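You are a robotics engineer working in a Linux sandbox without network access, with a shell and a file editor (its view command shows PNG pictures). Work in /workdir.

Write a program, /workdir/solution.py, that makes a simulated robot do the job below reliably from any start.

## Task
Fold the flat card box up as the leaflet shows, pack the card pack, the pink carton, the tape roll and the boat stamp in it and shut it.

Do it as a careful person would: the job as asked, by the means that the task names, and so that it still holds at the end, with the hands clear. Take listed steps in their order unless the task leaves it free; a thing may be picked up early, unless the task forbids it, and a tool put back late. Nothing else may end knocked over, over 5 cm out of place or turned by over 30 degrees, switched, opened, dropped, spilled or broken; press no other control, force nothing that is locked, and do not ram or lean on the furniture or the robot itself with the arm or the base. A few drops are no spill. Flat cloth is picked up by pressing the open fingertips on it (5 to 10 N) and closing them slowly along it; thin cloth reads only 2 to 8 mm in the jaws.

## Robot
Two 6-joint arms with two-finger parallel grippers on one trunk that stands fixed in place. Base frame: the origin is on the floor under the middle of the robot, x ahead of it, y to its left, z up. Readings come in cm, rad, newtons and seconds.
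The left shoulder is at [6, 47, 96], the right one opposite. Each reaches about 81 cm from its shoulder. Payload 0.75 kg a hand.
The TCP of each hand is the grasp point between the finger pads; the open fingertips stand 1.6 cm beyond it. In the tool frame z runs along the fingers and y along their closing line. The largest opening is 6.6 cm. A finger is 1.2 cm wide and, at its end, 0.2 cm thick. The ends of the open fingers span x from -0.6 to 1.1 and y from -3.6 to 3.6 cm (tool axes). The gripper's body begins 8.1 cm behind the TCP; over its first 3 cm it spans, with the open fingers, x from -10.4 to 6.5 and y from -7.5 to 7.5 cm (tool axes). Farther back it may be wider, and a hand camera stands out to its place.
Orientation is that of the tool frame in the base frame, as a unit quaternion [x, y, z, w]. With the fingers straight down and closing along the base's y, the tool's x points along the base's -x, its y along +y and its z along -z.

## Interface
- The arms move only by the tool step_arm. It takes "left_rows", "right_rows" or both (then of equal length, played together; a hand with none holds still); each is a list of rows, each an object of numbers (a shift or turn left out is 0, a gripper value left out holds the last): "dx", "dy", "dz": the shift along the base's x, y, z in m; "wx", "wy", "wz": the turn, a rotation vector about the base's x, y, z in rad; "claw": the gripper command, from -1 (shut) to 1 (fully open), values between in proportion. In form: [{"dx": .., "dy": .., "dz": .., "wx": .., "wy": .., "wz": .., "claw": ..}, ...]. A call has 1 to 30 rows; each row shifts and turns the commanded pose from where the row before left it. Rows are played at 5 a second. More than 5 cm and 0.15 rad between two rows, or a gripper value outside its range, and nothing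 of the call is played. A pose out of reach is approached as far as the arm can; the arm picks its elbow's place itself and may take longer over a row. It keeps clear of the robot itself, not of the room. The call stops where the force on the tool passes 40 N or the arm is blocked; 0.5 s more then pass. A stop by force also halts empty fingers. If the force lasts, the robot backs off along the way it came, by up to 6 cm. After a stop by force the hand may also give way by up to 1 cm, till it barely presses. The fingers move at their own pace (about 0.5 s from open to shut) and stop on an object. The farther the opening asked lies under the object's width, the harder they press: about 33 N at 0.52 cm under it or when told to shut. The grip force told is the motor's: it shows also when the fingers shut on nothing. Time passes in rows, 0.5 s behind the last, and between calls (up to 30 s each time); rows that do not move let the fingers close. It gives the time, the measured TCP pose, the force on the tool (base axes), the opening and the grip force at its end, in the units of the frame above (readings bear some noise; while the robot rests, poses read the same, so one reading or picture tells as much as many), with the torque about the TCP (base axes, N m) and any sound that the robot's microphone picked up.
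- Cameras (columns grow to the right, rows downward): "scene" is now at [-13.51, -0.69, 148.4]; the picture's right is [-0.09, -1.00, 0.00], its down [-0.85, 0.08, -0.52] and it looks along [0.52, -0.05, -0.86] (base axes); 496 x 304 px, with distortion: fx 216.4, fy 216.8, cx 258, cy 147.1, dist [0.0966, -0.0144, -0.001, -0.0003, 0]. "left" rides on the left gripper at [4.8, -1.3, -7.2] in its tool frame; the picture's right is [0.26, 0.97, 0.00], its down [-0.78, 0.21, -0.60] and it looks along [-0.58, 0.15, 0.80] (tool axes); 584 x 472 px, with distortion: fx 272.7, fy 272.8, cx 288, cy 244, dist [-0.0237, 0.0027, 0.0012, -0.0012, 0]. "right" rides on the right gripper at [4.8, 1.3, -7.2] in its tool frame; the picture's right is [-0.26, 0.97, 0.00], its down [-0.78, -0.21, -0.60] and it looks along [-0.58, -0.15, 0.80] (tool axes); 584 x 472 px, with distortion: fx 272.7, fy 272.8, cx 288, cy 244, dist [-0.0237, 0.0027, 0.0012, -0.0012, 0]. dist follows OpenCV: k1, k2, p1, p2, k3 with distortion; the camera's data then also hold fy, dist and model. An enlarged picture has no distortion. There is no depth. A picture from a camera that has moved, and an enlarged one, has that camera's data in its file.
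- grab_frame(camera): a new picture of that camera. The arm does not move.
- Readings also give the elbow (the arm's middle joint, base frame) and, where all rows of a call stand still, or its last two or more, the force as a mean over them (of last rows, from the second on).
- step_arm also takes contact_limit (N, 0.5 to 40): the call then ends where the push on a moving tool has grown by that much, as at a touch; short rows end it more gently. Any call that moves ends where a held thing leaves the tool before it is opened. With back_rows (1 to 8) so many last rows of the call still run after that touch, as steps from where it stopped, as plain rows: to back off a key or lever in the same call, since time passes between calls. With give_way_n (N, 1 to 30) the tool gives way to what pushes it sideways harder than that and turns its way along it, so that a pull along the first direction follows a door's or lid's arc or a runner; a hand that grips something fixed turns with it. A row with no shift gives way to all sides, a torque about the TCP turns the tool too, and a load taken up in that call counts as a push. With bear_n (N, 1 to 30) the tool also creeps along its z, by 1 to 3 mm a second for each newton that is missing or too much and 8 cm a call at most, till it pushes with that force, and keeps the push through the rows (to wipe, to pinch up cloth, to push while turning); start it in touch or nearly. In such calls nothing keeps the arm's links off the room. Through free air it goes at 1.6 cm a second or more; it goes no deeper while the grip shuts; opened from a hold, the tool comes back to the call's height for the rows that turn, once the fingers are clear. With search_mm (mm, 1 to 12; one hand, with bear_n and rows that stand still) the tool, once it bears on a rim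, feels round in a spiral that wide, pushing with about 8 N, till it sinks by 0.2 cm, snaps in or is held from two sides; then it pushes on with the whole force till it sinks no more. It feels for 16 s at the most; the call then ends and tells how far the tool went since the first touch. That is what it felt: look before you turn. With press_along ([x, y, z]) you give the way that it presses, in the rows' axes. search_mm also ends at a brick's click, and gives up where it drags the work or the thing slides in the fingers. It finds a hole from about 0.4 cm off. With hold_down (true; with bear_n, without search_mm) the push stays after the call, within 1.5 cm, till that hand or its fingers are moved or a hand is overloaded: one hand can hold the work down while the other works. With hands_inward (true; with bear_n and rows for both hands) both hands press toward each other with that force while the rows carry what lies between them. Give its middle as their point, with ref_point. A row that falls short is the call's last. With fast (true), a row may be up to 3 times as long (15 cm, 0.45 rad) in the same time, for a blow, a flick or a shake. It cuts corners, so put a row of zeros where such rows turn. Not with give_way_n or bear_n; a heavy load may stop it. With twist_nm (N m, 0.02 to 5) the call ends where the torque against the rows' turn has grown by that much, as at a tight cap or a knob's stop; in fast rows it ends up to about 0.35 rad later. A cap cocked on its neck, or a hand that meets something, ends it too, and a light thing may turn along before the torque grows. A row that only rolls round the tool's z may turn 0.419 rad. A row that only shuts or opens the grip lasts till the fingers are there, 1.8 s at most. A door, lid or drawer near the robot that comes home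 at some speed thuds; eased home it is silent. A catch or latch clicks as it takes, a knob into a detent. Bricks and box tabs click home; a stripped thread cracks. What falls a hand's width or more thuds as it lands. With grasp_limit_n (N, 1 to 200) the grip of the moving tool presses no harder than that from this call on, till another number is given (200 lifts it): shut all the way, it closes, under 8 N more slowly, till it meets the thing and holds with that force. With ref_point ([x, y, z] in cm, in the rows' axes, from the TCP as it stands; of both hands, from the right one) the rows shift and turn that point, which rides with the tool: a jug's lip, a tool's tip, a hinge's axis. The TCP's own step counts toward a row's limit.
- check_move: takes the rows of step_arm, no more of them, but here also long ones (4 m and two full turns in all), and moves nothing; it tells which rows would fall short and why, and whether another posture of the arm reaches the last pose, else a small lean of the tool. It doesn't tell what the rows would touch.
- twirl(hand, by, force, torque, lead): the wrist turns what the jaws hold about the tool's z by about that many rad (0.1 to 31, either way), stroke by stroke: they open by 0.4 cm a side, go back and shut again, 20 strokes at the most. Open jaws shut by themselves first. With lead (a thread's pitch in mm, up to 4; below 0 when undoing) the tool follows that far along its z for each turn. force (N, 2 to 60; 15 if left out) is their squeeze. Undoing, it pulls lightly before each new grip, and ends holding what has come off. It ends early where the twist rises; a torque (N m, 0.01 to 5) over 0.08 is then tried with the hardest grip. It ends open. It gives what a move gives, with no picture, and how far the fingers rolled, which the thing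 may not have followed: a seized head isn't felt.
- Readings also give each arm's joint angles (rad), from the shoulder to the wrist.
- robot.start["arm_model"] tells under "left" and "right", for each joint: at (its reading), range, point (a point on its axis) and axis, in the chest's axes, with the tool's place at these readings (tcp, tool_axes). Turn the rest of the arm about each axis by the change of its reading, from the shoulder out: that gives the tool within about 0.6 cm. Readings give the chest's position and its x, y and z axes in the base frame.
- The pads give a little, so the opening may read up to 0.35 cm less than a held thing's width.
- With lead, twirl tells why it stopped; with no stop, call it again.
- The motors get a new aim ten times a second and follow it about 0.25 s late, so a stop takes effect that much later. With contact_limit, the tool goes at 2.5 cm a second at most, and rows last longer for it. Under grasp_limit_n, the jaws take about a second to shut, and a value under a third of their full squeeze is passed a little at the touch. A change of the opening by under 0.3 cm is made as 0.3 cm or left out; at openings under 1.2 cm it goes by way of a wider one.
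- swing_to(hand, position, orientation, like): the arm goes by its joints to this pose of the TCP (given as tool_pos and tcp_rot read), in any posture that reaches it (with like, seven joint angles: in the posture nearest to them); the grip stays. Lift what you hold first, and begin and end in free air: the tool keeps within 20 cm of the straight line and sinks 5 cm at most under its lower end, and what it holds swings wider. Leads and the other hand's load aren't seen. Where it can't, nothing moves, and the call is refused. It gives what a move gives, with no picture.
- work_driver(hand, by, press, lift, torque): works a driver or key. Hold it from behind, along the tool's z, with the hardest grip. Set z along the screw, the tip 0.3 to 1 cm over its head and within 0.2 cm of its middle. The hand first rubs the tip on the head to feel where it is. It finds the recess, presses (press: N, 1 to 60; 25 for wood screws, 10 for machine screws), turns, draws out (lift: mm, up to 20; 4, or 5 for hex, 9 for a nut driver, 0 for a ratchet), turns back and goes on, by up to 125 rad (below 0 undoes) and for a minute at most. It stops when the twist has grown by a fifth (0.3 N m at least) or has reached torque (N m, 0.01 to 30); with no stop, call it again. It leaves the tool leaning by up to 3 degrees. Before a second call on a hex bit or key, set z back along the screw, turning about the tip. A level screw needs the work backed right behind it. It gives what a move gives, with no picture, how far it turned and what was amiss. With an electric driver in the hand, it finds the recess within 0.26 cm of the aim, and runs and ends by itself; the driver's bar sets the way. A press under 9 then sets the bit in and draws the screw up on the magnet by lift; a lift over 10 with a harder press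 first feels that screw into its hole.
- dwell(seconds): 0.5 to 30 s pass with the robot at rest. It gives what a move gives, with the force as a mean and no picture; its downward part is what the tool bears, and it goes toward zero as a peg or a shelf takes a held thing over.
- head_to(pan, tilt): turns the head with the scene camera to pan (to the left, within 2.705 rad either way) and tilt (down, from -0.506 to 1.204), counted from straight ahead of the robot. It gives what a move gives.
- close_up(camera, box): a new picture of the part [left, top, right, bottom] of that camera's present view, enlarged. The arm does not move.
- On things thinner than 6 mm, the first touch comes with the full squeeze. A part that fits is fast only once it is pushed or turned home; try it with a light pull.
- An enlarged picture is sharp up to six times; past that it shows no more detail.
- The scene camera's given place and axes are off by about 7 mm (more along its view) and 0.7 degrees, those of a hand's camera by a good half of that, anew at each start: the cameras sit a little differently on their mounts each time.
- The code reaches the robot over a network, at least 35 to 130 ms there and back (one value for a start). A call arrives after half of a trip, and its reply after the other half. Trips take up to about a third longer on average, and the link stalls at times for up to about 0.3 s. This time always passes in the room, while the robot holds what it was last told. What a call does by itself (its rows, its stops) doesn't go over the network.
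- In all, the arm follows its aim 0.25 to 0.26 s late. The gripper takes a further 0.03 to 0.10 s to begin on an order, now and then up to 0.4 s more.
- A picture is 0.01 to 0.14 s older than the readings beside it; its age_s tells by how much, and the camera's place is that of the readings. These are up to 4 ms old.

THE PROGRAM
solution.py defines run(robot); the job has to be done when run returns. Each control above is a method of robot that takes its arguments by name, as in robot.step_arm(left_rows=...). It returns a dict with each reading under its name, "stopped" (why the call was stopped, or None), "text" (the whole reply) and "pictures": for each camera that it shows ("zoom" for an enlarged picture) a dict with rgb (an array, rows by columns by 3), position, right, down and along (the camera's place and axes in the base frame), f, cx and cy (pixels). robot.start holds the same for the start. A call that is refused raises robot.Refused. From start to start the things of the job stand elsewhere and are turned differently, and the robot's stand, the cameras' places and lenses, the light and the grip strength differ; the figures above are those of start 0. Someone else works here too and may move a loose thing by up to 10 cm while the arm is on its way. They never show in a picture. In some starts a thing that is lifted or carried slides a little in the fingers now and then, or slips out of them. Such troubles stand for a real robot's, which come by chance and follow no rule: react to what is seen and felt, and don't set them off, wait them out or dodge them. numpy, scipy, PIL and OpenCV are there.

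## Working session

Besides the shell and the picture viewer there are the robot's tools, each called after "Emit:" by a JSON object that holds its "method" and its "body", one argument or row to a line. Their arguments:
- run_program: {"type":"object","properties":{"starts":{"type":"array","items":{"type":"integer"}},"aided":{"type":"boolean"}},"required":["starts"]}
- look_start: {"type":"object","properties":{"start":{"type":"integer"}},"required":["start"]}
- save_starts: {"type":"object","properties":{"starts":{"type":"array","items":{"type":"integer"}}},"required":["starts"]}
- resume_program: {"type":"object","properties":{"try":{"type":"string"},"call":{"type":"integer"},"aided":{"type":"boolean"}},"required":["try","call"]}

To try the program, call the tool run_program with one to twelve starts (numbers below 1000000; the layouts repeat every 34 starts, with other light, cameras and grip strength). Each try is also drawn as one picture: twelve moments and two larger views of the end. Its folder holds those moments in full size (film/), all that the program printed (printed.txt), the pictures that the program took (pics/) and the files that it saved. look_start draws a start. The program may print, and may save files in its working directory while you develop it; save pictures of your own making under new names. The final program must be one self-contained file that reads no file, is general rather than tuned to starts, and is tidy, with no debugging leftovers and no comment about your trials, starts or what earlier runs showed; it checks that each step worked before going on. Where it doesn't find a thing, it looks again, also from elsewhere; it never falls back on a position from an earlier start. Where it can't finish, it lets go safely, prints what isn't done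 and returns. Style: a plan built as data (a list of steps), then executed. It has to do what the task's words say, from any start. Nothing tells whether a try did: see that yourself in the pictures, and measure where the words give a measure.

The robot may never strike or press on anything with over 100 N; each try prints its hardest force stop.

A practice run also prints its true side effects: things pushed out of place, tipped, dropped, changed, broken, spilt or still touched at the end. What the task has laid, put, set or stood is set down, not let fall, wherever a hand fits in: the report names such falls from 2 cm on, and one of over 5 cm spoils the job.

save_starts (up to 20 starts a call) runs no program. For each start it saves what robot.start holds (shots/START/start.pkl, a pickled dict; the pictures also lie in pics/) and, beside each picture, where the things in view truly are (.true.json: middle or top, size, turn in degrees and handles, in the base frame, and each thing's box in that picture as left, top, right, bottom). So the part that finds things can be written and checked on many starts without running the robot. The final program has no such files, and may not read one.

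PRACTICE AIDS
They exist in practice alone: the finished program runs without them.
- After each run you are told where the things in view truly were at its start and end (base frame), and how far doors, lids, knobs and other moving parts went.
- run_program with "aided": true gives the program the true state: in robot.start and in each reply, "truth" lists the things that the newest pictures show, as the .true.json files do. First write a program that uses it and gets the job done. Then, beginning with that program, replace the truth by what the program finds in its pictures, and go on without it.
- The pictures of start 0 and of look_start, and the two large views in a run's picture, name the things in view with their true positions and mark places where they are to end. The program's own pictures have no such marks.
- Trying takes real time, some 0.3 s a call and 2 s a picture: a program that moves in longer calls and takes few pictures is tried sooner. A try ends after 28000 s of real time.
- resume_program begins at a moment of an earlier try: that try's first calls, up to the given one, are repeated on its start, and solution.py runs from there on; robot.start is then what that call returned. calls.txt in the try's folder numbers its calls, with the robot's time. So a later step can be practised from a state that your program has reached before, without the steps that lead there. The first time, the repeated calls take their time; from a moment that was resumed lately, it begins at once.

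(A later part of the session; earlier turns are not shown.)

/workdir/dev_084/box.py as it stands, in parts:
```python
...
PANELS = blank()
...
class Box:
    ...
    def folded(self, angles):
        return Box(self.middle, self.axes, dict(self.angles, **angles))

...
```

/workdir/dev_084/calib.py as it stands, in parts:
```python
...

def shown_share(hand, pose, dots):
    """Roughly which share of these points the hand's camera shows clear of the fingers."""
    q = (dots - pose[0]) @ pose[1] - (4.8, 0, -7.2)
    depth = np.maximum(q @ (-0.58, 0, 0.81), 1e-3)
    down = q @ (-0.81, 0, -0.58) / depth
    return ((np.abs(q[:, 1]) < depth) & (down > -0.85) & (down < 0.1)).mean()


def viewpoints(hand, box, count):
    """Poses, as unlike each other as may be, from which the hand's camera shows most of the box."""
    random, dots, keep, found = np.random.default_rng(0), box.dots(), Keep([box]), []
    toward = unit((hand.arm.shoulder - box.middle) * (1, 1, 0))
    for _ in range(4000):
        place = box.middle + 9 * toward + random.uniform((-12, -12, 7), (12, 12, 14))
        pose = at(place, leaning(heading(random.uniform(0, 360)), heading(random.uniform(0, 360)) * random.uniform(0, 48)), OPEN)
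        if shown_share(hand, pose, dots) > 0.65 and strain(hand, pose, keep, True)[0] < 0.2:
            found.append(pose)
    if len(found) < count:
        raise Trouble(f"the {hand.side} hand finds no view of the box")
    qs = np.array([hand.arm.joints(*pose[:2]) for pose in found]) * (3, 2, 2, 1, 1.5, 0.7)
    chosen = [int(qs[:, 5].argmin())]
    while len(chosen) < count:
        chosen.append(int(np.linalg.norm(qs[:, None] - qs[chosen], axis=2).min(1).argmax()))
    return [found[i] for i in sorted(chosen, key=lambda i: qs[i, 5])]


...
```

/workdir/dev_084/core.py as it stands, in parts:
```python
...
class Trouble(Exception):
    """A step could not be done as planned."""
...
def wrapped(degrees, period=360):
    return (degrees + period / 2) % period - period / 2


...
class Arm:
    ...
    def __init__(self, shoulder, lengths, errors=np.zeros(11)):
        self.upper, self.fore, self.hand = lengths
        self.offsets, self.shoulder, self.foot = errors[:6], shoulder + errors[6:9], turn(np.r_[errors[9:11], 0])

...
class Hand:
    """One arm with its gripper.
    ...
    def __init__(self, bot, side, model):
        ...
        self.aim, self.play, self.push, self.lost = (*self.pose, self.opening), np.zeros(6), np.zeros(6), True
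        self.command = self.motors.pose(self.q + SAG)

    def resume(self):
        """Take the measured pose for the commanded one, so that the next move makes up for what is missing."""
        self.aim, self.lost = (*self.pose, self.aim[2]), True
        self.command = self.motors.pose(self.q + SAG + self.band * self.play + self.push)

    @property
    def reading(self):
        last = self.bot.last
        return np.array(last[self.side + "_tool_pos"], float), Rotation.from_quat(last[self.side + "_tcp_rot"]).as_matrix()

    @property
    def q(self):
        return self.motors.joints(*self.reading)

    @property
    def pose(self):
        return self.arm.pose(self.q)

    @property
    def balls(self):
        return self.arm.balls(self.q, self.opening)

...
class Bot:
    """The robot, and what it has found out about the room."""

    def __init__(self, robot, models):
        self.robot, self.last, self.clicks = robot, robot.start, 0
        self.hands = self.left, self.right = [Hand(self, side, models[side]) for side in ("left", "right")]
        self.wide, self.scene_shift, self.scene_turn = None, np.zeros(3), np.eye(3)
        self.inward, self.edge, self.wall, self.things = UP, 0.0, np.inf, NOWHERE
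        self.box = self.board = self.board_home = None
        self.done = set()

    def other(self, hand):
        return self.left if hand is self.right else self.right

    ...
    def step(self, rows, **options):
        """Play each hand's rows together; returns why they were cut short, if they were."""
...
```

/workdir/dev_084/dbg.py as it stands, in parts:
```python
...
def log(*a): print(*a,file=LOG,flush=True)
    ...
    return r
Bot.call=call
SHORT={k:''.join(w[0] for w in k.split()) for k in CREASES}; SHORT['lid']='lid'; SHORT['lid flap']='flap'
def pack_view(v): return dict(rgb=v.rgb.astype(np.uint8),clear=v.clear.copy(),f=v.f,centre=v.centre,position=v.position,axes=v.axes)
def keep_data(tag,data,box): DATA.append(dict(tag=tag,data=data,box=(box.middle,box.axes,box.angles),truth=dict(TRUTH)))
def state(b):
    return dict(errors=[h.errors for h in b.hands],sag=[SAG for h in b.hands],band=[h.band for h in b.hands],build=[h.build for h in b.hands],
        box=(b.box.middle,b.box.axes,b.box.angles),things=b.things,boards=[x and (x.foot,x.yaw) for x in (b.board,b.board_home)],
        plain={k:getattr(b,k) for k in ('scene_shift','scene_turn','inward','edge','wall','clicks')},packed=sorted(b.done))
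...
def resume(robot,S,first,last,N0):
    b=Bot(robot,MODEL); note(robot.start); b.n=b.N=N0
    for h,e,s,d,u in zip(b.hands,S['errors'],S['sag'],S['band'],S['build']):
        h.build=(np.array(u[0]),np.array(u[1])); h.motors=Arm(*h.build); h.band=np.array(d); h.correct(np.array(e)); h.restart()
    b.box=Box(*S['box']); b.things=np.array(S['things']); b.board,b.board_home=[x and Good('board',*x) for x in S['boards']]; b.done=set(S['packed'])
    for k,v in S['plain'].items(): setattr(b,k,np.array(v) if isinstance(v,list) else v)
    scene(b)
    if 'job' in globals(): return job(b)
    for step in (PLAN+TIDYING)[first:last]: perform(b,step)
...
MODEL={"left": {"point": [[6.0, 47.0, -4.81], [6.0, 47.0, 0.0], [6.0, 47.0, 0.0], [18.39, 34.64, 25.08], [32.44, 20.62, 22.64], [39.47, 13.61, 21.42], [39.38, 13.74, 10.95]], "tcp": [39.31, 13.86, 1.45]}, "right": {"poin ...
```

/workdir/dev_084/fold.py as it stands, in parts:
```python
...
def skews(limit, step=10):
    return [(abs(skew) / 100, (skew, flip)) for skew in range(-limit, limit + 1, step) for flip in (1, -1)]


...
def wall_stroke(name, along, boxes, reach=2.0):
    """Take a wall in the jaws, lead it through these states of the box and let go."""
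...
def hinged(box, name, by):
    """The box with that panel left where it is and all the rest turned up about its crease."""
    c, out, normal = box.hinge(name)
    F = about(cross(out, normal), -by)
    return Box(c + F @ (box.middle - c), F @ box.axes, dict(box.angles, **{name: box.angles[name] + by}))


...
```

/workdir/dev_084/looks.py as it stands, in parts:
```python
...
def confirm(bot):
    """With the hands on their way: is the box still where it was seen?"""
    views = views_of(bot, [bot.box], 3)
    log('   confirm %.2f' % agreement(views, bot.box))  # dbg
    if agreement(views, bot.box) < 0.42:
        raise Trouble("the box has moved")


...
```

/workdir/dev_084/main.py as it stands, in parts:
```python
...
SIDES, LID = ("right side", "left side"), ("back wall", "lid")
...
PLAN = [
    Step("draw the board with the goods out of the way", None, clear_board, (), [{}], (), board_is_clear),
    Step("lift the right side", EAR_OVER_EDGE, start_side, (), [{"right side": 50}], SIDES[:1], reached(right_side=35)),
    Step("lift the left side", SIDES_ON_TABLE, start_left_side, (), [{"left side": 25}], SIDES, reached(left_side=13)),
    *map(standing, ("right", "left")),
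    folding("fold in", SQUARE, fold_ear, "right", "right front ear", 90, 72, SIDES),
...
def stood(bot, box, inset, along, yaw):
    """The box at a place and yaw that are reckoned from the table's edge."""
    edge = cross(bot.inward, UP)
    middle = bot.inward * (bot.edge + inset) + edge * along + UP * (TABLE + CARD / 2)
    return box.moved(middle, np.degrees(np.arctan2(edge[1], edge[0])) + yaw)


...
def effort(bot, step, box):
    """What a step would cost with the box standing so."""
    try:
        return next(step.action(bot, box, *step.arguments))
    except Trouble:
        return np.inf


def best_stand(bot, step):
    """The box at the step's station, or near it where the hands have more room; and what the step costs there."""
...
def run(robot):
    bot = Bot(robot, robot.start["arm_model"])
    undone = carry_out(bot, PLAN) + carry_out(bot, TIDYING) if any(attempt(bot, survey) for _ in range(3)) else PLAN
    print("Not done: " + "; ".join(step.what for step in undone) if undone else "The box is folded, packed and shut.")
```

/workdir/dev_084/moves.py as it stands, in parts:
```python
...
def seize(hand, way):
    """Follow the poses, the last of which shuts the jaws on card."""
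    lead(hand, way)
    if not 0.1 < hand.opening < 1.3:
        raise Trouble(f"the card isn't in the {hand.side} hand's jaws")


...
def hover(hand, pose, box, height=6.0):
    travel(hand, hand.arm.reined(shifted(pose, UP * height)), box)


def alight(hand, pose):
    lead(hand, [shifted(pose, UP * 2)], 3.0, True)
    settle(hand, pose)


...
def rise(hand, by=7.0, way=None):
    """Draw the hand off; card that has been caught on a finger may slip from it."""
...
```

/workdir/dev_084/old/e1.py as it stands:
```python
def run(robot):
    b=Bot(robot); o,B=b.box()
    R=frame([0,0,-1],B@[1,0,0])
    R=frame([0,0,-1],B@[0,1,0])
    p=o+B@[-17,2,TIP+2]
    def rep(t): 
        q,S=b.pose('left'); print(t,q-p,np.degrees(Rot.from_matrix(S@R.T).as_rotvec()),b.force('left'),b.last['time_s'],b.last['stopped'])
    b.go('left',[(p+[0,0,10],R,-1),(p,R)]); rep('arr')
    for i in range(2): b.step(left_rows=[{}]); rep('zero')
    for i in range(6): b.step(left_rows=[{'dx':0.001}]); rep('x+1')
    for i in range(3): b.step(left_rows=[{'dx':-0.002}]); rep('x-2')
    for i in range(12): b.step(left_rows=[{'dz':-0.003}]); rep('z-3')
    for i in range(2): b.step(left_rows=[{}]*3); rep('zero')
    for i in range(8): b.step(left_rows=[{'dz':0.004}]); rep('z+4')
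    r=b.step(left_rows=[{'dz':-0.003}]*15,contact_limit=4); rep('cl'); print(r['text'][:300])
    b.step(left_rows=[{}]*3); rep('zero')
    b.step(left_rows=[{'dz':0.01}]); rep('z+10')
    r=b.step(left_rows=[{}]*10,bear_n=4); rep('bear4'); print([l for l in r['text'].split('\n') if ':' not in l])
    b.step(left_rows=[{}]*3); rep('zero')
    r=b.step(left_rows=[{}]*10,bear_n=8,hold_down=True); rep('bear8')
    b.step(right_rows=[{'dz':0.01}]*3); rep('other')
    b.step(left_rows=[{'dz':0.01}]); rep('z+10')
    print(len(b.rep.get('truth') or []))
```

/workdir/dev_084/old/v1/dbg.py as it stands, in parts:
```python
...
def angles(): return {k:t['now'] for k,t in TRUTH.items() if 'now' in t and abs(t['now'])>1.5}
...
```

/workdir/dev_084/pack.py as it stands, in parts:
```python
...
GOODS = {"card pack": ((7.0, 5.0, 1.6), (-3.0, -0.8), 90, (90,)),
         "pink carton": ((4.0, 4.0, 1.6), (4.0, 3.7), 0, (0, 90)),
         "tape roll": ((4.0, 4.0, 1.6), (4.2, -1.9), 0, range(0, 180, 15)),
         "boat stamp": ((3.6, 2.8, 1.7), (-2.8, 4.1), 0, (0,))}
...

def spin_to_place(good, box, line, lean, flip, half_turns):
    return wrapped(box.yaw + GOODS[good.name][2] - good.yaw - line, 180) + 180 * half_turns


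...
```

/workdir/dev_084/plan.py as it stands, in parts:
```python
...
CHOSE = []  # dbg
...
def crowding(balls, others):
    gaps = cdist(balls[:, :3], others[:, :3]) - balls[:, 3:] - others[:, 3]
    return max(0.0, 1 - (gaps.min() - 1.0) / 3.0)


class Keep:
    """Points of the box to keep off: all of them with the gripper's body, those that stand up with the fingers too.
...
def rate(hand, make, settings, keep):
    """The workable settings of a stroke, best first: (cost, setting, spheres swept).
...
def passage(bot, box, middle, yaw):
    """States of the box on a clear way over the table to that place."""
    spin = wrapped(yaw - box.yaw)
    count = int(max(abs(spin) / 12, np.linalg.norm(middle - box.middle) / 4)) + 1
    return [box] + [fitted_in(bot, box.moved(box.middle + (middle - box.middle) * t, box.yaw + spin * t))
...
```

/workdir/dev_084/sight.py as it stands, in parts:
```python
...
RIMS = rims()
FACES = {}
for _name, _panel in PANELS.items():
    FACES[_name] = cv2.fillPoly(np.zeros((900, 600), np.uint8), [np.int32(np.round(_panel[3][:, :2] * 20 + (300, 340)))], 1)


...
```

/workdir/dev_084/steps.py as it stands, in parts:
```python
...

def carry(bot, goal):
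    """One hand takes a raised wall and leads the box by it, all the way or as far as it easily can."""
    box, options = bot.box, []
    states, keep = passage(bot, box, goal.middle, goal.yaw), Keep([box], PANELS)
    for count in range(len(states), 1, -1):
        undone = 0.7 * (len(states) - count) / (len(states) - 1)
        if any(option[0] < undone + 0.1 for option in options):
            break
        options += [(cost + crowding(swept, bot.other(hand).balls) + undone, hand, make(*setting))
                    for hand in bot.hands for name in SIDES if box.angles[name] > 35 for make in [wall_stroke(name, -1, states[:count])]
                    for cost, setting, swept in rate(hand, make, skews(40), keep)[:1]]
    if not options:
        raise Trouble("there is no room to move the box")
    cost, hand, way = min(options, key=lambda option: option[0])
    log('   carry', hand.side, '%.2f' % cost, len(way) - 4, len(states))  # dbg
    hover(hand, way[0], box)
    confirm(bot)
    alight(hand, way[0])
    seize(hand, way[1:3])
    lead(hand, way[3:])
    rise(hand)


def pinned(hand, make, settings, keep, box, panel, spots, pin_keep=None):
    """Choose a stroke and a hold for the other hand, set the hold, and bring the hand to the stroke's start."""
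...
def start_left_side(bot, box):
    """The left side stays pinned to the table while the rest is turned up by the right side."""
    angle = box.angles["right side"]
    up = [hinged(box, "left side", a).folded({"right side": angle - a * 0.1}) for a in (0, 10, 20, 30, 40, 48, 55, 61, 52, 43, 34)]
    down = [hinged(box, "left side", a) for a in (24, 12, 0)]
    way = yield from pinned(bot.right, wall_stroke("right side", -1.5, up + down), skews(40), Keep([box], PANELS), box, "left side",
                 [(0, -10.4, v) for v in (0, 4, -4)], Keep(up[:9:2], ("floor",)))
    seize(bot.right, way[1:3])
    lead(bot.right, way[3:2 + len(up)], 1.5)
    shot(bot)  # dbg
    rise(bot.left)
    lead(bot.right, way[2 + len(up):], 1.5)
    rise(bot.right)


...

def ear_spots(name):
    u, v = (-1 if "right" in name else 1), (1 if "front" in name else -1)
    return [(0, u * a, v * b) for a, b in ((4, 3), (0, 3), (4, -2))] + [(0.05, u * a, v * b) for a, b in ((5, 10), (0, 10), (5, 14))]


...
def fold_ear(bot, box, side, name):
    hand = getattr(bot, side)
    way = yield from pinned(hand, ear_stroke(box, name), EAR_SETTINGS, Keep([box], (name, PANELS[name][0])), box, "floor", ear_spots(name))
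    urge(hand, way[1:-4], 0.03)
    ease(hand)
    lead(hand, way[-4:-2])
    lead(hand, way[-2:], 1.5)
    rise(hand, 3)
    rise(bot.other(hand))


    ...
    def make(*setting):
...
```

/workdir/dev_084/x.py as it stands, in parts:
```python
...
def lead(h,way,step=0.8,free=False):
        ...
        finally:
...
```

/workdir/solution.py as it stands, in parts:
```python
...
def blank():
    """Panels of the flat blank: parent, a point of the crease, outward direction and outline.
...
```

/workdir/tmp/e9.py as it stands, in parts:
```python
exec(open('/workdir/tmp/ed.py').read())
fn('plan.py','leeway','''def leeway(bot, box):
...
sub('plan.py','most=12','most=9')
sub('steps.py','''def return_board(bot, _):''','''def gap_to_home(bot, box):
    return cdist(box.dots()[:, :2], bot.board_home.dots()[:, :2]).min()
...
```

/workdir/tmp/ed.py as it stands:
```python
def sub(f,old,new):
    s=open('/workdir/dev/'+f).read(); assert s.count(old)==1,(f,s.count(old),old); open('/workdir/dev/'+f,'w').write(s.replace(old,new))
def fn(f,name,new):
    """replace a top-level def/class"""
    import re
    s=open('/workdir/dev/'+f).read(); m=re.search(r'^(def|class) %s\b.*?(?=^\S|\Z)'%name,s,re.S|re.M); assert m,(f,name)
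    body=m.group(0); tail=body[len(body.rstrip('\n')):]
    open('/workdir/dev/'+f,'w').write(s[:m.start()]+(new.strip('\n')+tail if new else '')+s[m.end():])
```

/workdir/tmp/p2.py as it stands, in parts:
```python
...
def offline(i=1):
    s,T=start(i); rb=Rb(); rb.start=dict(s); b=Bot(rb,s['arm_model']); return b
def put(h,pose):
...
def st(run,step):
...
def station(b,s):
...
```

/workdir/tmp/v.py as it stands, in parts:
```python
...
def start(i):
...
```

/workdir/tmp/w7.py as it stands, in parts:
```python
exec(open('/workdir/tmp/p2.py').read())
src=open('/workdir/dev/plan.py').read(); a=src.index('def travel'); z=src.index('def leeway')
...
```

```bash
cd /workdir; cat > tmp/x1.py <<'E'
exec(open('/workdir/tmp/ed.py').read())
sub('steps.py','''    """The left side stays pinned to the table while the rest is turned up by the right side."""
    angle = box.angles["right side"]
    up = [hinged(box, "left side", a).folded({"right side": angle - a * 0.1}) for a in (0, 10, 20, 30, 40, 48, 55, 61, 52, 43, 34)]''',
'''    """The left side stays pinned to the table while the rest is turned up by the right side.

    Turned higher, the lid would bear on its wing and bend the back wall up into the way of the back ears.
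    """
    angle = box.angles["right side"]
    up = [hinged(box, "left side", a).folded({"right side": angle - a * 0.1}) for a in (0, 10, 20, 30, 38, 45, 51, 56, 49, 42, 34)]''')
fn('steps.py','carry','''
def carry(bot, goal):
    """One hand takes a raised wall and leads the box by it, all the way or as far as it easily can; a low wall is held up a little."""
    box, options = bot.box, []
    states, keep = passage(bot, box, goal.middle, goal.yaw), Keep([box], PANELS)
    held = {name: [box] + [state.folded({name: max(box.angles[name], 50)}) for state in states[1:]] for name in SIDES if box.angles[name] > 35}
    for count in range(len(states), 1, -1):
        undone = 0.7 * (len(states) - count) / (len(states) - 1)
        if any(option[0] < undone + 0.1 for option in options):
            break
        options += [(cost + crowding(swept, bot.other(hand).balls) + undone, hand, make(*setting))
                    for hand in bot.hands for name in held for make in [wall_stroke(name, -1, held[name][:count])]
                    for cost, setting, swept in rate(hand, make, skews(40), keep)[:1]]
    if not options:
        raise Trouble("there is no room to move the box")
    cost, hand, way = min(options, key=lambda option: option[0])
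    log('   carry', hand.side, '%.2f' % cost, len(way) - 4, len(states))  # dbg
    hover(hand, way[0], box)
    confirm(bot)
    alight(hand, way[0])
    seize(hand, way[1:3])
    lead(hand, way[3:])
    rise(hand)
''')
fn('steps.py','ear_spots','''
def ear_spots(box, name):
    """Where to pin the box: across from the ear, or on the back wall if the ear has caught on that wall's edge."""
    u, v = (-1 if "right" in name else 1), (1 if "front" in name else -1)
    across = [(0, u * a, v * b) for a, b in ((4, 3), (0, 3), (4, -2))] + [(0.05, u * a, v * b) for a, b in ((5, 10), (0, 10), (5, 14))]
    if "back" in name and -24 < box.angles[name] < 10:
        return [(0, u * a, b) for a in (7, 4) for b in (8.5, 10)] + [(cost + 0.9, a, b) for cost, a, b in across]
    return across
''')
sub('steps.py','ear_spots(name))','ear_spots(box, name))')
sub('sight.py','''FACES = {}
for _name, _panel in PANELS.items():
    FACES[_name] = cv2.fillPoly(np.zeros((900, 600), np.uint8), [np.int32(np.round(_panel[3][:, :2] * 20 + (300, 340)))], 1)
''','''FACES = {name: cv2.fillPoly(np.zeros((900, 600), np.uint8), [np.int32(np.round(panel[3][:, :2] * 20 + (300, 340)))], 1)
         for name, panel in PANELS.items()}
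''')
sub('core.py','def __init__(self, robot, models):','def __init__(self, robot):')
sub('core.py','Hand(self, side, models[side])','Hand(self, side, robot.start["arm_model"][side])')
sub('main.py','Bot(robot, robot.start["arm_model"])','Bot(robot)')
sub('dbg.py','b=Bot(robot,MODEL);','robot.start.setdefault("arm_model",MODEL); b=Bot(robot);')
sub('core.py','''    @property
    def grip(self):
        return self.bot.last[self.side + "_finger_force"]

    @property
    def force(self):
        return np.array(self.bot.last[self.side + "_force"], float)

''','')
sub('dbg.py','Bot.call=call\n','''Bot.call=call
Hand.grip=property(lambda h:h.bot.last[h.side+"_finger_force"]); Hand.force=property(lambda h:np.array(h.bot.last[h.side+"_force"],float))
''')
s=open('/workdir/tmp/p2.py').read().replace("Bot(rb,s['arm_model'])","Bot(rb)"); open('/workdir/tmp/p2.py','w').write(s)
E
grep -n "\.grip\b\|\.force\b" dev/{core,box,sight,calib,room,pack,spot,plan,fold,moves,looks,steps,main}.py; python3 tmp/x1.py; cat > tmp/e4.py <<'E'
exec(open('/workdir/tmp/p2.py').read())
for run in sys.argv[1:]:
  for k in (6,8):
    b=st(run,k); step=PLAN[k]; name=step.arguments[1]; b.box=b.box.folded({name:-15})
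    box,c=best_stand(b,step); effort(b,step,box); n=stood(b,b.box,*step.station[:3])
    print(run,k,'%.2f %s %d %s %s'%(c,(box.middle-n.middle)[:2],box.yaw-n.yaw,CHOSE[0],CHOSE[1]))
E
python3 tmp/e4.py 084_start10 084_start29 084_start38
```

```text
084_start10 6 1.25 [0. 0.] 0 [0.3  0.95 0.  ] ((30, 0, -1), (5, -14, 0, 0, 0))
084_start10 8 0.43 [2.25 0.62] 12 [0.   0.43 0.  ] ((0, 0, -1), (-7, 8.5, 30, 225, 45))
084_start29 6 0.73 [-0.41 -1.41] 0 [0.4  0.32 0.09] ((30, 10, -1), (4, 8.5, 30, 225, 45))
084_start29 8 0.57 [0.24 1.59] 12 [0.1  0.45 0.17] ((0, 10, -1), (-4, 10, 30, 270, 225))
084_start38 6 0.82 [-0.4  -1.43] 0 [0.4  0.41 0.11] ((30, 10, -1), (4, 8.5, 30, 225, 45))
084_start38 8 0.51 [2.25 3.62] 12 [0.   0.51 0.  ] ((0, 0, -1), (-7, 10, 30, 270, 45))
```

```bash
cd /workdir; python3 - <<'E'
exec(open('/workdir/tmp/ed.py').read())
sub('steps.py','-24 < box.angles[name] < 10','-24 < box.angles[name] < 40')
E
cat > dev/head.py <<'E'
"""Fold the flat card box, pack the four goods into it and shut it.

The robot first learns the errors of its arms and cameras from pictures of the flat blank. It then works through
PLAN: for each step it brings the box to where both hands have room, does the step, and fits a model of the box to new
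pictures to see whether the step has worked. Lengths are in cm; angles are in degrees, those of the arms' joints in rad.
"""
E
cat > bf.sh <<'E'
cd /workdir; for n in head core box sight calib room pack spot plan fold moves looks steps main; do cat dev/$n.py; done | grep -v '# dbg$' > solution.py; python3 -m py_compile solution.py
python3 - <<'P'
import ast,re,collections,builtins
src=open('/workdir/solution.py').read(); t=ast.parse(src)
loads=collections.Counter(); stores=set()
for n in ast.walk(t):
    if isinstance(n,ast.Name): (loads.update([n.id]) if isinstance(n.ctx,ast.Load) else stores.add(n.id))
    elif isinstance(n,ast.Attribute): (loads.update([n.attr]) if isinstance(n.ctx,ast.Load) else stores.add(n.attr))
    elif isinstance(n,(ast.FunctionDef,ast.ClassDef)): stores.add(n.name)
    elif isinstance(n,ast.arg): stores.add(n.arg)
    elif isinstance(n,ast.alias): stores.add(n.asname or n.name)
    elif isinstance(n,ast.ExceptHandler) and n.name: stores.add(n.name)
print('unused',sorted(s for s in stores if not loads[s]))
print('undefined',sorted({n.id for n in ast.walk(t) if isinstance(n,ast.Name) and n.id not in stores and not hasattr(builtins,n.id)}))
for f in ast.walk(t):
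    if isinstance(f,ast.FunctionDef):
        L={n.id for n in ast.walk(f) if isinstance(n,ast.Name) and isinstance(n.ctx,ast.Load)}
        S={n.id for n in ast.walk(f) if isinstance(n,ast.Name) and isinstance(n.ctx,ast.Store)}|{a.arg for a in f.args.args}
        if S-L-{'_','self'}: print(f.name,S-L-{'_'})
print(len(src.split('\n')),'lines, longest',max(map(len,src.split('\n'))))
P
E
chmod +x bf.sh; ./bf.sh; grep -n "log(\|dbg\|CHOSE\|shot(bot" solution.py
```

```text
unused ['_', '__init__', 'run']
undefined []
shown_share {'hand'}
spin_to_place {'flip', 'lean'}
2422 lines, longest 165
407:        self.shade = np.log(red + 0.03 * light)
930:    return np.log((colours + 0.2) / (WOOD + 0.2)).astype(np.float32)
```

```bash
cd /workdir; python3 - <<'E'
exec(open('/workdir/tmp/ed.py').read())
sub('calib.py','def shown_share(hand, pose, dots):','def shown_share(pose, dots):')
sub('calib.py',"the hand's camera shows clear","a hand's camera shows clear")
sub('calib.py','shown_share(hand, pose, dots) >','shown_share(pose, dots) >')
fn('pack.py','spin_to_place','')
sub('pack.py','spin_to_place(good, box, line, lean, flip, half_turns)','wrapped(box.yaw + GOODS[good.name][2] - good.yaw - line, 180) + 180 * half_turns')
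E
./bf.sh; ./bx.sh; python3 tmp/t4.py 084_start10 | cut -c1-120 | head -14
```

```text
unused ['_', '__init__', 'run']
undefined []
2418 lines, longest 165
clear [56.75 -9.   74.  ] (0, 0, 6, 3, 0) [0.06 0.   0.  ]
True
lift the right side                    0.4s [32.48  5.94] -52 (nominal) 3.7 0.02 [0.   0.02 0.03] ((0, 1), (-6, 4, 0, 0,
lift the left side                     0.6s [35.78  8.59] -50 (nominal) 5.1 0.35 [0.31 0.   0.21] ((-30, 1), (-10.4, 4, 
stand up the right side                0.6s [39.3  10.03] -54 (nominal) 3.9 0.33 [0.23 0.1  0.  ] ((3, 30, 25, 15, -1), 
stand up the left side                 1.0s [39.3  10.03] -54 (nominal) 3.9 0.41 [0.23 0.17 0.06] ((0, 15, 25, 15, 1), (
fold in the right front ear            0.8s [39.3  10.03] -54 (nominal) 3.9 0.38 [0.33 0.05 0.  ] ((10, 0, 1), (-5, 10, 
fold in the left back ear              0.8s [39.3  10.03] -54 (nominal) 3.9 0.38 [0.33 0.05 0.  ] ((20, 0, -1), (5, -14,
fold in the left front ear             0.8s [40.33 13.93] 42 (nominal) 1.7 0.52 [0.47 0.05 0.  ] ((0, 10, 1), (5, 10, 0,
fold in the right back ear             0.9s [40.33 13.93] 42 (nominal) 1.7 0.26 [0.   0.26 0.  ] ((0, 0, -1), (-5, -14, 
crease the front wall's top            0.4s [37.58  4.71] -22 (nominal) 1.8 0.09 [0.   0.07 0.1 ] ((4, 40, 20, 1), (-3, 
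lift the front wall                    5.9s [37.03  0.48] -34 MOVED 1.1 0.20 [0.03 0.17 0.  ] ((-2, 35, 1), (-3, 0, 15, 
stand up the front wall                0.4s [37.58  4.71] -22 (nominal) 1.8 0.10 [0.   0.1  0.03] ((4, 40, 20, 1), (0, 0
roll the front wall and lock its tabs  2.4s [37.58  4.71] -32 MOVED 2.8 0.39 [0.12 0.27 0.  ] ((4, 0, 20, 1), (0, 2, 30,
```

Emit:
{"method": "run_program", "body": {
  "starts": [68,70,71,73,74,76,77,80,81,83,78,98],
  "aided": true
}}

```text
start 68: the program ran to its end; ended at 2037 s after 1066 calls; force stops 1, the hardest at 40 N; side effects: none; picture: runs/085_start68/film.png
truly, at the start (base frame, cm): flat card box middle [35.0, 12.6, 74.1], turned -33.0 degrees; card pack middle [58.3, -3.3, 75.7], turned -46.0 degrees; flat card box inside top [35.1, 12.7, 74.3], turned -33.0 degrees; pink carton middle [64.1, -10.2, 75.7], turned -57.0 degrees; tape roll middle [50.7, -9.1, 75.7], turned 130.0 degrees; boat stamp middle [56.2, -15.6, 75.7], turned -40.0 degrees; flat card box front wall middle [30.2, 5.1, 74.1], turned to -0.0 degrees (shut 90.0, open 0.0); flat card box wall top middle [28.9, 3.0, 74.1], turned to -0.0 degrees (shut 90.0, open 0.0); flat card box back wall middle [39.7, 20.0, 74.1], turned to -0.0 degrees (shut 90.0, open 0.0); flat card box left side middle [25.9, 18.4, 74.1], turned to 0.0 degrees (shut 90.0, open 0.0); flat card box right side middle [44.1, 6.7, 74.1], turned to 0.0 degrees (shut 90.0, open 0.0); flat card box right front ear middle [39.2, -0.9, 74.1], turned to -0.0 degrees (shut 90.0, open 0.0); flat card box inner wall middle [27.6, 1.0, 74.1], turned to 0.0 degrees (shut 90.0, open 0.0); flat card box left front ear middle [21.0, 10.8, 74.1], turned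 to -0.0 degrees (shut 90.0, open 0.0); flat card box left back ear middle [30.6, 25.8, 74.1], turned to 0.0 degrees (shut 90.0, open 0.0); flat card box right back ear middle [48.8, 14.1, 74.1], turned to 0.0 degrees (shut 90.0, open 0.0)
truly, at the end (base frame, cm): flat card box middle [34.6, 2.2, 74.1], turned -8.0 degrees; flat card box inside top [34.6, 2.4, 74.3], turned -8.0 degrees; flat card box wall top middle [33.6, -4.0, 78.5], turned to 84.4 degrees (shut 90.0, open 0.0); flat card box back wall middle [35.6, 8.9, 76.3], turned to 87.2 degrees (shut 90.0, open 0.0); flat card box front wall middle [33.6, -4.4, 76.3], turned to 89.3 degrees (shut 90.0, open 0.0); striped hand towel middle [29.0, 66.1, 75.7], its own corners [[32.5, 55.5, 74.3], [21.1, 64.1, 74.1], [29.4, 71.5, 79.1], [36.8, 68.2, 74.1]], 36% lying open; flat card box inner wall middle [33.7, -3.7, 76.4], turned to 94.6 degrees (shut 90.0, open 0.0); flat card box left front ear middle [27.8, -3.2, 76.3], turned to 89.5 degrees (shut 90.0, open 0.0); flat card box lid flap middle [33.8, -3.2, 76.3], turned to 84.9 degrees (shut 90.0, open 0.0); card box leaflet middle [64.9, 41.2, 87.3], turned -55.0 degrees; flat card box left lid wing middle [26.7, 3.9, 76.6], turned to 94.7 degrees (shut 90.0, open 0.0); flat card box lid middle [34.7, 2.9, 78.2], turned to 94.6 degrees (shut 90.0, open 0.0); flat card box left side middle [26.0, 3.5, 76.3], turned to 89.5 degrees (shut 90.0, open 0.0); flat card box right side middle [43.1, 1.0, 76.3], turned to 89.6 degrees (shut 90.0, open 0.0); flat card box right lid wing middle [42.6, 1.5, 76.6], turned to 95.4 degrees (shut 90.0, open 0.0); goods board middle [56.7, -8.7, 74.4], turned -44.0 degrees
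truly, parts that move: flat card box front wall turns from 90 (shut) to 0 (open) degrees: -0 at the start, -1.8 to 90.8 on the way, 89.3 at the end; flat card box wall top turns from 90 (shut) to 0 (open) degrees: -0 at the start, -1.2 to 97.9 on the way, 84.4 at the end; flat card box back wall turns from 90 (shut) to 0 (open) degrees: -0 at the start, -0.7 to 90.6 on the way, 87.2 at the end; flat card box left side turns from 90 (shut) to 0 (open) degrees: 0 at the start, -0.1 to 159.6 on the way, 89.5 at the end; flat card box right side turns from 90 (shut) to 0 (open) degrees: 0 at the start, 0 to 161.8 on the way, 89.6 at the end; flat card box right front ear turns from 90 (shut) to 0 (open) degrees: -0 at the start, -78.9 to 172 on the way, 89.5 at the end; flat card box inner wall turns from 90 (shut) to 0 (open) degrees: 0 at the start, -1.4 to 109.1 on the way, 94.6 at the end; flat card box left front ear turns from 90 (shut) to 0 (open) degrees: -0 at the start, -76.8 to 172 on the way, 89.5 at the end
The box is folded, packed and shut.

start 70: the program ran to its end; ended at 2215 s after 1170 calls; force stops 1, the hardest at 45 N; side effects: none; picture: runs/085_start70/film.png
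truly, at the start (base frame, cm): flat card box middle [36.9, 12.2, 74.1], turned -53.0 degrees; card pack middle [60.3, -2.9, 75.7], turned -55.0 degrees; flat card box inside top [37.1, 12.3, 74.3], turned -53.0 degrees; pink carton middle [65.0, -10.6, 75.7], turned -66.0 degrees; tape roll middle [51.9, -7.4, 75.7], turned 121.0 degrees; boat stamp middle [56.3, -14.7, 75.7], turned -49.0 degrees; flat card box front wall middle [29.9, 6.9, 74.1], turned to -0.0 degrees (shut 90.0, open 0.0); flat card box wall top middle [27.9, 5.4, 74.1], turned to -0.0 degrees (shut 90.0, open 0.0); flat card box left side middle [30.3, 20.8, 74.1], turned to 0.0 degrees (shut 90.0, open 0.0); flat card box left front ear middle [23.2, 15.3, 74.1], turned to -0.0 degrees (shut 90.0, open 0.0); flat card box inner wall middle [26.0, 3.9, 74.1], turned to 0.0 degrees (shut 90.0, open 0.0); flat card box back wall middle [43.9, 17.6, 74.1], turned to -0.0 degrees (shut 90.0, open 0.0); flat card box right side middle [43.5, 3.6, 74.1], turned to 0.0 degrees (shut 90.0, open 0.0); flat card box right front ear middle [36.3, -1.8, 74.1], turned to -0.0 degrees (shut 90.0, open 0.0); flat card box left back ear middle [37.3, 26.1, 74.1], turned to 0.0 degrees (shut 90.0, open 0.0); flat card box right back ear middle [50.4, 9.0, 74.1], turned to 0.0 degrees (shut 90.0, open 0.0)
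truly, at the end (base frame, cm): flat card box middle [34.5, -0.5, 74.1], turned -16.0 degrees; flat card box inside top [34.5, -0.3, 74.3], turned -16.0 degrees; flat card box wall top middle [32.7, -6.6, 78.5], turned to 82.9 degrees (shut 90.0, open 0.0); flat card box front wall middle [32.6, -6.9, 76.3], turned to 89.4 degrees (shut 90.0, open 0.0); flat card box inner wall middle [32.8, -6.2, 76.4], turned to 96.0 degrees (shut 90.0, open 0.0); flat card box lid flap middle [33.0, -5.8, 76.2], turned to 84.4 degrees (shut 90.0, open 0.0); flat card box left front ear middle [27.0, -4.9, 76.3], turned to 89.5 degrees (shut 90.0, open 0.0); striped hand towel middle [29.0, 66.1, 75.7], its own corners [[32.5, 55.5, 74.3], [21.1, 64.1, 74.1], [29.4, 71.5, 79.1], [36.8, 68.2, 74.1]], 36% lying open; flat card box back wall middle [36.3, 6.0, 76.3], turned to 87.3 degrees (shut 90.0, open 0.0); flat card box lid middle [34.7, 0.2, 78.2], turned to 95.2 degrees (shut 90.0, open 0.0); flat card box right side middle [42.8, -2.8, 76.3], turned to 89.7 degrees (shut 90.0, open 0.0); flat card box right lid wing middle [42.4, -2.2, 76.6], turned to 94.1 degrees (shut 90.0, open 0.0); flat card box left lid wing middle [26.9, 2.2, 76.6], turned to 94.6 degrees (shut 90.0, open 0.0); flat card box left side middle [26.2, 1.9, 76.3], turned to 89.7 degrees (shut 90.0, open 0.0); card box leaflet middle [66.7, 41.5, 87.3], turned -57.0 degrees; goods board middle [57.3, -8.2, 74.4], turned -58.0 degrees
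truly, parts that move: flat card box front wall turns from 90 (shut) to 0 (open) degrees: -0 at the start, -1.7 to 91 on the way, 89.4 at the end; flat card box wall top turns from 90 (shut) to 0 (open) degrees: -0 at the start, -1.1 to 98.6 on the way, 82.9 at the end; flat card box left side turns from 90 (shut) to 0 (open) degrees: 0 at the start, -0.1 to 161.6 on the way, 89.7 at the end; flat card box left front ear turns from 90 (shut) to 0 (open) degrees: -0 at the start, -78.9 to 172.1 on the way, 89.5 at the end; flat card box inner wall turns from 90 (shut) to 0 (open) degrees: 0 at the start, -1.3 to 108.5 on the way, 96 at the end; flat card box back wall turns from 90 (shut) to 0 (open) degrees: -0 at the start, -0.1 to 90.6 on the way, 87.3 at the end; flat card box right side turns from 90 (shut) to 0 (open) degrees: 0 at the start, 0 to 161.7 on the way, 89.7 at the end; flat card box right front ear turns from 90 (shut) to 0 (open) degrees: -0 at the start, -78.9 to 172 on the way, 89.5 at the end
Letting go: the right hand was stopped.
Letting go: the right hand was stopped.
Letting go: the box has moved.
The box is folded, packed and shut.

start 71: the program ran to its end; ended at 2149 s after 1116 calls; force stops 1, the hardest at 40 N; side effects: none; picture: runs/085_start71/film.png
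truly, at the start (base frame, cm): flat card box middle [37.2, 11.5, 74.1], turned -45.0 degrees; card pack middle [58.1, -3.0, 75.7], turned -45.0 degrees; flat card box inside top [37.3, 11.6, 74.3], turned -45.0 degrees; pink carton middle [64.0, -9.8, 75.7], turned -56.0 degrees; tape roll middle [50.6, -8.8, 75.7], turned 131.0 degrees; boat stamp middle [56.2, -15.3, 75.7], turned -39.0 degrees; flat card box left side middle [29.6, 19.1, 74.1], turned to 0.0 degrees (shut 90.0, open 0.0); flat card box left front ear middle [23.2, 12.7, 74.1], turned to -0.0 degrees (shut 90.0, open 0.0); flat card box front wall middle [31.0, 5.2, 74.1], turned to -0.0 degrees (shut 90.0, open 0.0); flat card box left back ear middle [35.8, 25.3, 74.1], turned to 0.0 degrees (shut 90.0, open 0.0); flat card box wall top middle [29.2, 3.5, 74.1], turned to -0.0 degrees (shut 90.0, open 0.0); flat card box back wall middle [43.5, 17.7, 74.1], turned to -0.0 degrees (shut 90.0, open 0.0); flat card box inner wall middle [27.5, 1.7, 74.1], turned to 0.0 degrees (shut 90.0, open 0.0); flat card box right side middle [44.9, 3.8, 74.1], turned to 0.0 degrees (shut 90.0, open 0.0); flat card box left lid wing middle [42.6, 30.7, 74.1], turned to 0.0 degrees (shut 90.0, open 0.0); flat card box right front ear middle [38.5, -2.6, 74.1], turned to -0.0 degrees (shut 90.0, open 0.0)
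truly, at the end (base frame, cm): flat card box middle [34.7, 1.2, 74.1], turned -14.0 degrees; flat card box inside top [34.7, 1.4, 74.3], turned -14.0 degrees; flat card box wall top middle [33.2, -5.0, 78.5], turned to 85.1 degrees (shut 90.0, open 0.0); flat card box front wall middle [33.1, -5.3, 76.3], turned to 89.3 degrees (shut 90.0, open 0.0); striped hand towel middle [29.0, 66.1, 75.7], its own corners [[32.5, 55.5, 74.3], [21.1, 64.1, 74.1], [29.4, 71.5, 79.1], [36.8, 68.2, 74.1]], 36% lying open; flat card box inner wall middle [33.3, -4.6, 76.4], turned to 94.0 degrees (shut 90.0, open 0.0); flat card box left front ear middle [27.4, -3.5, 76.3], turned to 89.5 degrees (shut 90.0, open 0.0); flat card box lid flap middle [33.4, -4.1, 76.1], turned to 83.9 degrees (shut 90.0, open 0.0); flat card box back wall middle [36.2, 7.8, 76.3], turned to 87.3 degrees (shut 90.0, open 0.0); card box leaflet middle [63.6, 41.8, 87.3], turned -51.0 degrees; flat card box left lid wing middle [26.9, 3.6, 76.5], turned to 95.1 degrees (shut 90.0, open 0.0); flat card box left side middle [26.2, 3.3, 76.3], turned to 89.7 degrees (shut 90.0, open 0.0); flat card box lid middle [34.8, 1.9, 78.1], turned to 95.6 degrees (shut 90.0, open 0.0); flat card box right side middle [43.1, -0.8, 76.3], turned to 89.7 degrees (shut 90.0, open 0.0); flat card box right lid wing middle [42.6, -0.2, 76.5], turned to 94.4 degrees (shut 90.0, open 0.0); goods board middle [56.5, -8.6, 74.4], turned -42.0 degrees
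truly, parts that move: flat card box left side turns from 90 (shut) to 0 (open) degrees: 0 at the start, -0.1 to 159.7 on the way, 89.7 at the end; flat card box left front ear turns from 90 (shut) to 0 (open) degrees: -0 at the start, -77.1 to 172 on the way, 89.5 at the end; flat card box front wall turns from 90 (shut) to 0 (open) degrees: -0 at the start, -4.3 to 90.6 on the way, 89.3 at the end; flat card box left back ear turns from 90 (shut) to 0 (open) degrees: 0 at the start, -77.1 to 172 on the way, 89.5 at the end; flat card box wall top turns from 90 (shut) to 0 (open) degrees: -0 at the start, -1.3 to 97.6 on the way, 85.1 at the end; flat card box back wall turns from 90 (shut) to 0 (open) degrees: -0 at the start, -0.5 to 90.7 on the way, 87.3 at the end; flat card box inner wall turns from 90 (shut) to 0 (open) degrees: 0 at the start, -1.5 to 109.4 on the way, 94 at the end; flat card box right side turns from 90 (shut) to 0 (open) degrees: 0 at the start, 0 to 161.9 on the way, 89.7 at the end
Letting go: the board with the goods is not to be seen.
Letting go: the board with the goods is not to be seen.
Letting go: the board with the goods is not to be seen.
Letting go: the board with the goods is not to be seen.
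Letting go: the board with the goods is not to be seen.
Letting go: the board with the goods is not to be seen.
Letting go: every try to put the board back has failed.
Not done: put the board back

start 73: the program ran to its end; ended at 2104 s after 1061 calls; force stops 1, the hardest at 40 N; side effects: none; picture: runs/085_start73/film.png
truly, at the start (base frame, cm): flat card box middle [37.8, 10.8, 74.1], turned -38.0 degrees; card pack middle [57.1, -4.1, 75.7], turned -25.0 degrees; flat card box inside top [37.9, 10.9, 74.3], turned -38.0 degrees; pink carton middle [65.0, -8.5, 75.7], turned -36.0 degrees; tape roll middle [52.1, -12.2, 75.7], turned 151.0 degrees; boat stamp middle [59.5, -16.3, 75.7], turned -19.0 degrees; flat card box right front ear middle [40.8, -2.9, 74.1], turned to -0.0 degrees (shut 90.0, open 0.0); flat card box left side middle [29.2, 17.4, 74.1], turned to 0.0 degrees (shut 90.0, open 0.0); flat card box front wall middle [32.4, 3.8, 74.1], turned to -0.0 degrees (shut 90.0, open 0.0); flat card box left front ear middle [23.7, 10.3, 74.1], turned to -0.0 degrees (shut 90.0, open 0.0); flat card box wall top middle [30.8, 1.9, 74.1], turned to -0.0 degrees (shut 90.0, open 0.0); flat card box inner wall middle [29.3, -0.1, 74.1], turned to 0.0 degrees (shut 90.0, open 0.0); flat card box back wall middle [43.2, 17.8, 74.1], turned to -0.0 degrees (shut 90.0, open 0.0); flat card box left back ear middle [34.6, 24.3, 74.1], turned to 0.0 degrees (shut 90.0, open 0.0); goods board middle [57.7, -10.2, 74.4], turned -29.0 degrees; flat card box right side middle [46.3, 4.2, 74.1], turned to 0.0 degrees (shut 90.0, open 0.0)
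truly, at the end (base frame, cm): flat card box middle [35.7, 2.1, 74.1], turned -8.0 degrees; flat card box inside top [35.7, 2.2, 74.3], turned -8.0 degrees; flat card box wall top middle [34.8, -4.2, 78.5], turned to 86.4 degrees (shut 90.0, open 0.0); flat card box back wall middle [36.6, 8.8, 76.3], turned to 87.3 degrees (shut 90.0, open 0.0); striped hand towel middle [29.0, 66.1, 75.7], its own corners [[32.5, 55.5, 74.3], [21.1, 64.1, 74.1], [29.4, 71.5, 79.1], [36.8, 68.2, 74.1]], 36% lying open; flat card box front wall middle [34.8, -4.6, 76.3], turned to 89.3 degrees (shut 90.0, open 0.0); flat card box left front ear middle [28.9, -3.4, 76.3], turned to 89.5 degrees (shut 90.0, open 0.0); flat card box inner wall middle [34.9, -3.8, 76.4], turned to 92.6 degrees (shut 90.0, open 0.0); flat card box lid flap middle [34.9, -3.4, 76.1], turned to 83.8 degrees (shut 90.0, open 0.0); flat card box left lid wing middle [27.8, 3.7, 76.5], turned to 96.0 degrees (shut 90.0, open 0.0); card box leaflet middle [65.5, 38.2, 87.3], turned -44.0 degrees; flat card box left side middle [27.1, 3.2, 76.3], turned to 90.0 degrees (shut 90.0, open 0.0); flat card box lid middle [35.7, 2.8, 78.1], turned to 95.7 degrees (shut 90.0, open 0.0); flat card box right side middle [44.2, 0.9, 76.3], turned to 89.7 degrees (shut 90.0, open 0.0); flat card box right lid wing middle [43.6, 1.5, 76.5], turned to 97.4 degrees (shut 90.0, open 0.0); goods board middle [57.6, -10.4, 74.4], turned -32.0 degrees
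truly, parts that move: flat card box right front ear turns from 90 (shut) to 0 (open) degrees: -0 at the start, -78.9 to 172 on the way, 89.5 at the end; flat card box left side turns from 90 (shut) to 0 (open) degrees: 0 at the start, -0.1 to 161.6 on the way, 90 at the end; flat card box front wall turns from 90 (shut) to 0 (open) degrees: -0 at the start, -0.4 to 90.8 on the way, 89.3 at the end; flat card box left front ear turns from 90 (shut) to 0 (open) degrees: -0 at the start, -78.8 to 172.1 on the way, 89.5 at the end; flat card box wall top turns from 90 (shut) to 0 (open) degrees: -0 at the start, -0.8 to 98.5 on the way, 86.4 at the end; flat card box inner wall turns from 90 (shut) to 0 (open) degrees: 0 at the start, -1.1 to 108.9 on the way, 92.6 at the end; flat card box back wall turns from 90 (shut) to 0 (open) degrees: -0 at the start, -0.4 to 90.7 on the way, 87.3 at the end; flat card box left back ear turns from 90 (shut) to 0 (open) degrees: 0 at the start, -78.9 to 172.1 on the way, 89.4 at the end
Letting go: the left hand was stopped.
The box is folded, packed and shut.

start 74: the program ran to its end; ended at 2110 s after 1095 calls; force stops 2, the hardest at 46 N; side effects: none; picture: runs/085_start74/film.png
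truly, at the start (base frame, cm): flat card box middle [36.4, 12.9, 74.1], turned -64.0 degrees; card pack middle [58.8, -3.7, 75.7], turned -45.0 degrees; flat card box inside top [36.6, 13.0, 74.3], turned -64.0 degrees; pink carton middle [64.7, -10.5, 75.7], turned -56.0 degrees; tape roll middle [51.3, -9.5, 75.7], turned 131.0 degrees; boat stamp middle [56.8, -15.9, 75.7], turned -39.0 degrees; flat card box front wall middle [28.5, 9.0, 74.1], turned to -0.0 degrees (shut 90.0, open 0.0); flat card box wall top middle [26.2, 7.9, 74.1], turned to -0.0 degrees (shut 90.0, open 0.0); flat card box inner wall middle [24.1, 6.8, 74.1], turned to 0.0 degrees (shut 90.0, open 0.0); flat card box right front ear middle [33.1, -0.8, 74.1], turned to -0.0 degrees (shut 90.0, open 0.0); flat card box left front ear middle [23.5, 18.6, 74.1], turned to -0.0 degrees (shut 90.0, open 0.0); flat card box right side middle [41.2, 3.2, 74.1], turned to 0.0 degrees (shut 90.0, open 0.0); flat card box left side middle [31.6, 22.6, 74.1], turned to 0.0 degrees (shut 90.0, open 0.0); flat card box back wall middle [44.3, 16.8, 74.1], turned to -0.0 degrees (shut 90.0, open 0.0); flat card box right back ear middle [49.0, 7.1, 74.1], turned to 0.0 degrees (shut 90.0, open 0.0); flat card box left back ear middle [39.5, 26.4, 74.1], turned to 0.0 degrees (shut 90.0, open 0.0)
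truly, at the end (base frame, cm): flat card box middle [33.8, 1.8, 74.1], turned -8.0 degrees; flat card box inside top [33.8, 1.9, 74.3], turned -8.0 degrees; flat card box wall top middle [32.9, -4.5, 78.5], turned to 84.3 degrees (shut 90.0, open 0.0); flat card box back wall middle [34.8, 8.4, 76.3], turned to 87.3 degrees (shut 90.0, open 0.0); flat card box front wall middle [32.8, -4.9, 76.3], turned to 89.3 degrees (shut 90.0, open 0.0); striped hand towel middle [29.0, 66.1, 75.7], its own corners [[32.5, 55.5, 74.3], [21.1, 64.1, 74.1], [29.4, 71.5, 79.1], [36.8, 68.2, 74.1]], 36% lying open; flat card box inner wall middle [32.9, -4.2, 76.4], turned to 94.7 degrees (shut 90.0, open 0.0); flat card box left front ear middle [27.0, -3.7, 76.3], turned to 89.5 degrees (shut 90.0, open 0.0); flat card box lid flap middle [33.0, -3.7, 76.1], turned to 84.0 degrees (shut 90.0, open 0.0); card box leaflet middle [63.4, 44.1, 87.3], turned -35.0 degrees; flat card box left lid wing middle [25.9, 3.4, 76.5], turned to 95.2 degrees (shut 90.0, open 0.0); flat card box lid middle [33.9, 2.4, 78.1], turned to 95.5 degrees (shut 90.0, open 0.0); flat card box left side middle [25.2, 3.0, 76.3], turned to 90.0 degrees (shut 90.0, open 0.0); flat card box right side middle [42.4, 0.5, 76.3], turned to 90.0 degrees (shut 90.0, open 0.0); flat card box right lid wing middle [41.9, 1.1, 76.5], turned to 95.1 degrees (shut 90.0, open 0.0); goods board middle [56.9, -9.5, 74.4], turned -47.0 degrees
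truly, parts that move: flat card box front wall turns from 90 (shut) to 0 (open) degrees: -0 at the start, -2.9 to 90.6 on the way, 89.3 at the end; flat card box wall top turns from 90 (shut) to 0 (open) degrees: -0 at the start, -1.1 to 98.5 on the way, 84.3 at the end; flat card box inner wall turns from 90 (shut) to 0 (open) degrees: 0 at the start, -1.3 to 109.7 on the way, 94.7 at the end; flat card box right front ear turns from 90 (shut) to 0 (open) degrees: -0 at the start, -78.8 to 172 on the way, 89.5 at the end; flat card box left front ear turns from 90 (shut) to 0 (open) degrees: -0 at the start, -77.4 to 172.1 on the way, 89.5 at the end; flat card box right side turns from 90 (shut) to 0 (open) degrees: 0 at the start, 0 to 161.9 on the way, 90 at the end; flat card box left side turns from 90 (shut) to 0 (open) degrees: 0 at the start, -0.1 to 159.9 on the way, 90 at the end; flat card box back wall turns from 90 (shut) to 0 (open) degrees: -0 at the start, -0.9 to 90.6 on the way, 87.3 at the end
Letting go: the right hand was stopped.
The box is folded, packed and shut.

start 76: the program ran to its end; ended at 2046 s after 1047 calls; force stops 0; side effects: none; picture: runs/085_start76/film.png
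truly, at the start (base frame, cm): flat card box middle [36.8, 10.5, 74.1], turned -38.0 degrees; card pack middle [58.7, -2.2, 75.7], turned -54.0 degrees; flat card box inside top [36.9, 10.6, 74.3], turned -38.0 degrees; pink carton middle [63.5, -9.8, 75.7], turned -65.0 degrees; tape roll middle [50.4, -6.8, 75.7], turned 122.0 degrees; boat stamp middle [54.9, -14.0, 75.7], turned -48.0 degrees; flat card box right front ear middle [39.7, -3.3, 74.1], turned to -0.0 degrees (shut 90.0, open 0.0); flat card box inner wall middle [28.3, -0.4, 74.1], turned to 0.0 degrees (shut 90.0, open 0.0); flat card box left side middle [28.2, 17.1, 74.1], turned to 0.0 degrees (shut 90.0, open 0.0); goods board middle [56.3, -7.8, 74.4], turned -58.0 degrees; flat card box wall top middle [29.8, 1.5, 74.1], turned to -0.0 degrees (shut 90.0, open 0.0); flat card box front wall middle [31.3, 3.5, 74.1], turned to -0.0 degrees (shut 90.0, open 0.0); flat card box back wall middle [42.2, 17.4, 74.1], turned to -0.0 degrees (shut 90.0, open 0.0); flat card box left front ear middle [22.7, 10.0, 74.1], turned to -0.0 degrees (shut 90.0, open 0.0); flat card box left back ear middle [33.6, 24.0, 74.1], turned to 0.0 degrees (shut 90.0, open 0.0); flat card box right side middle [45.3, 3.8, 74.1], turned to 0.0 degrees (shut 90.0, open 0.0)
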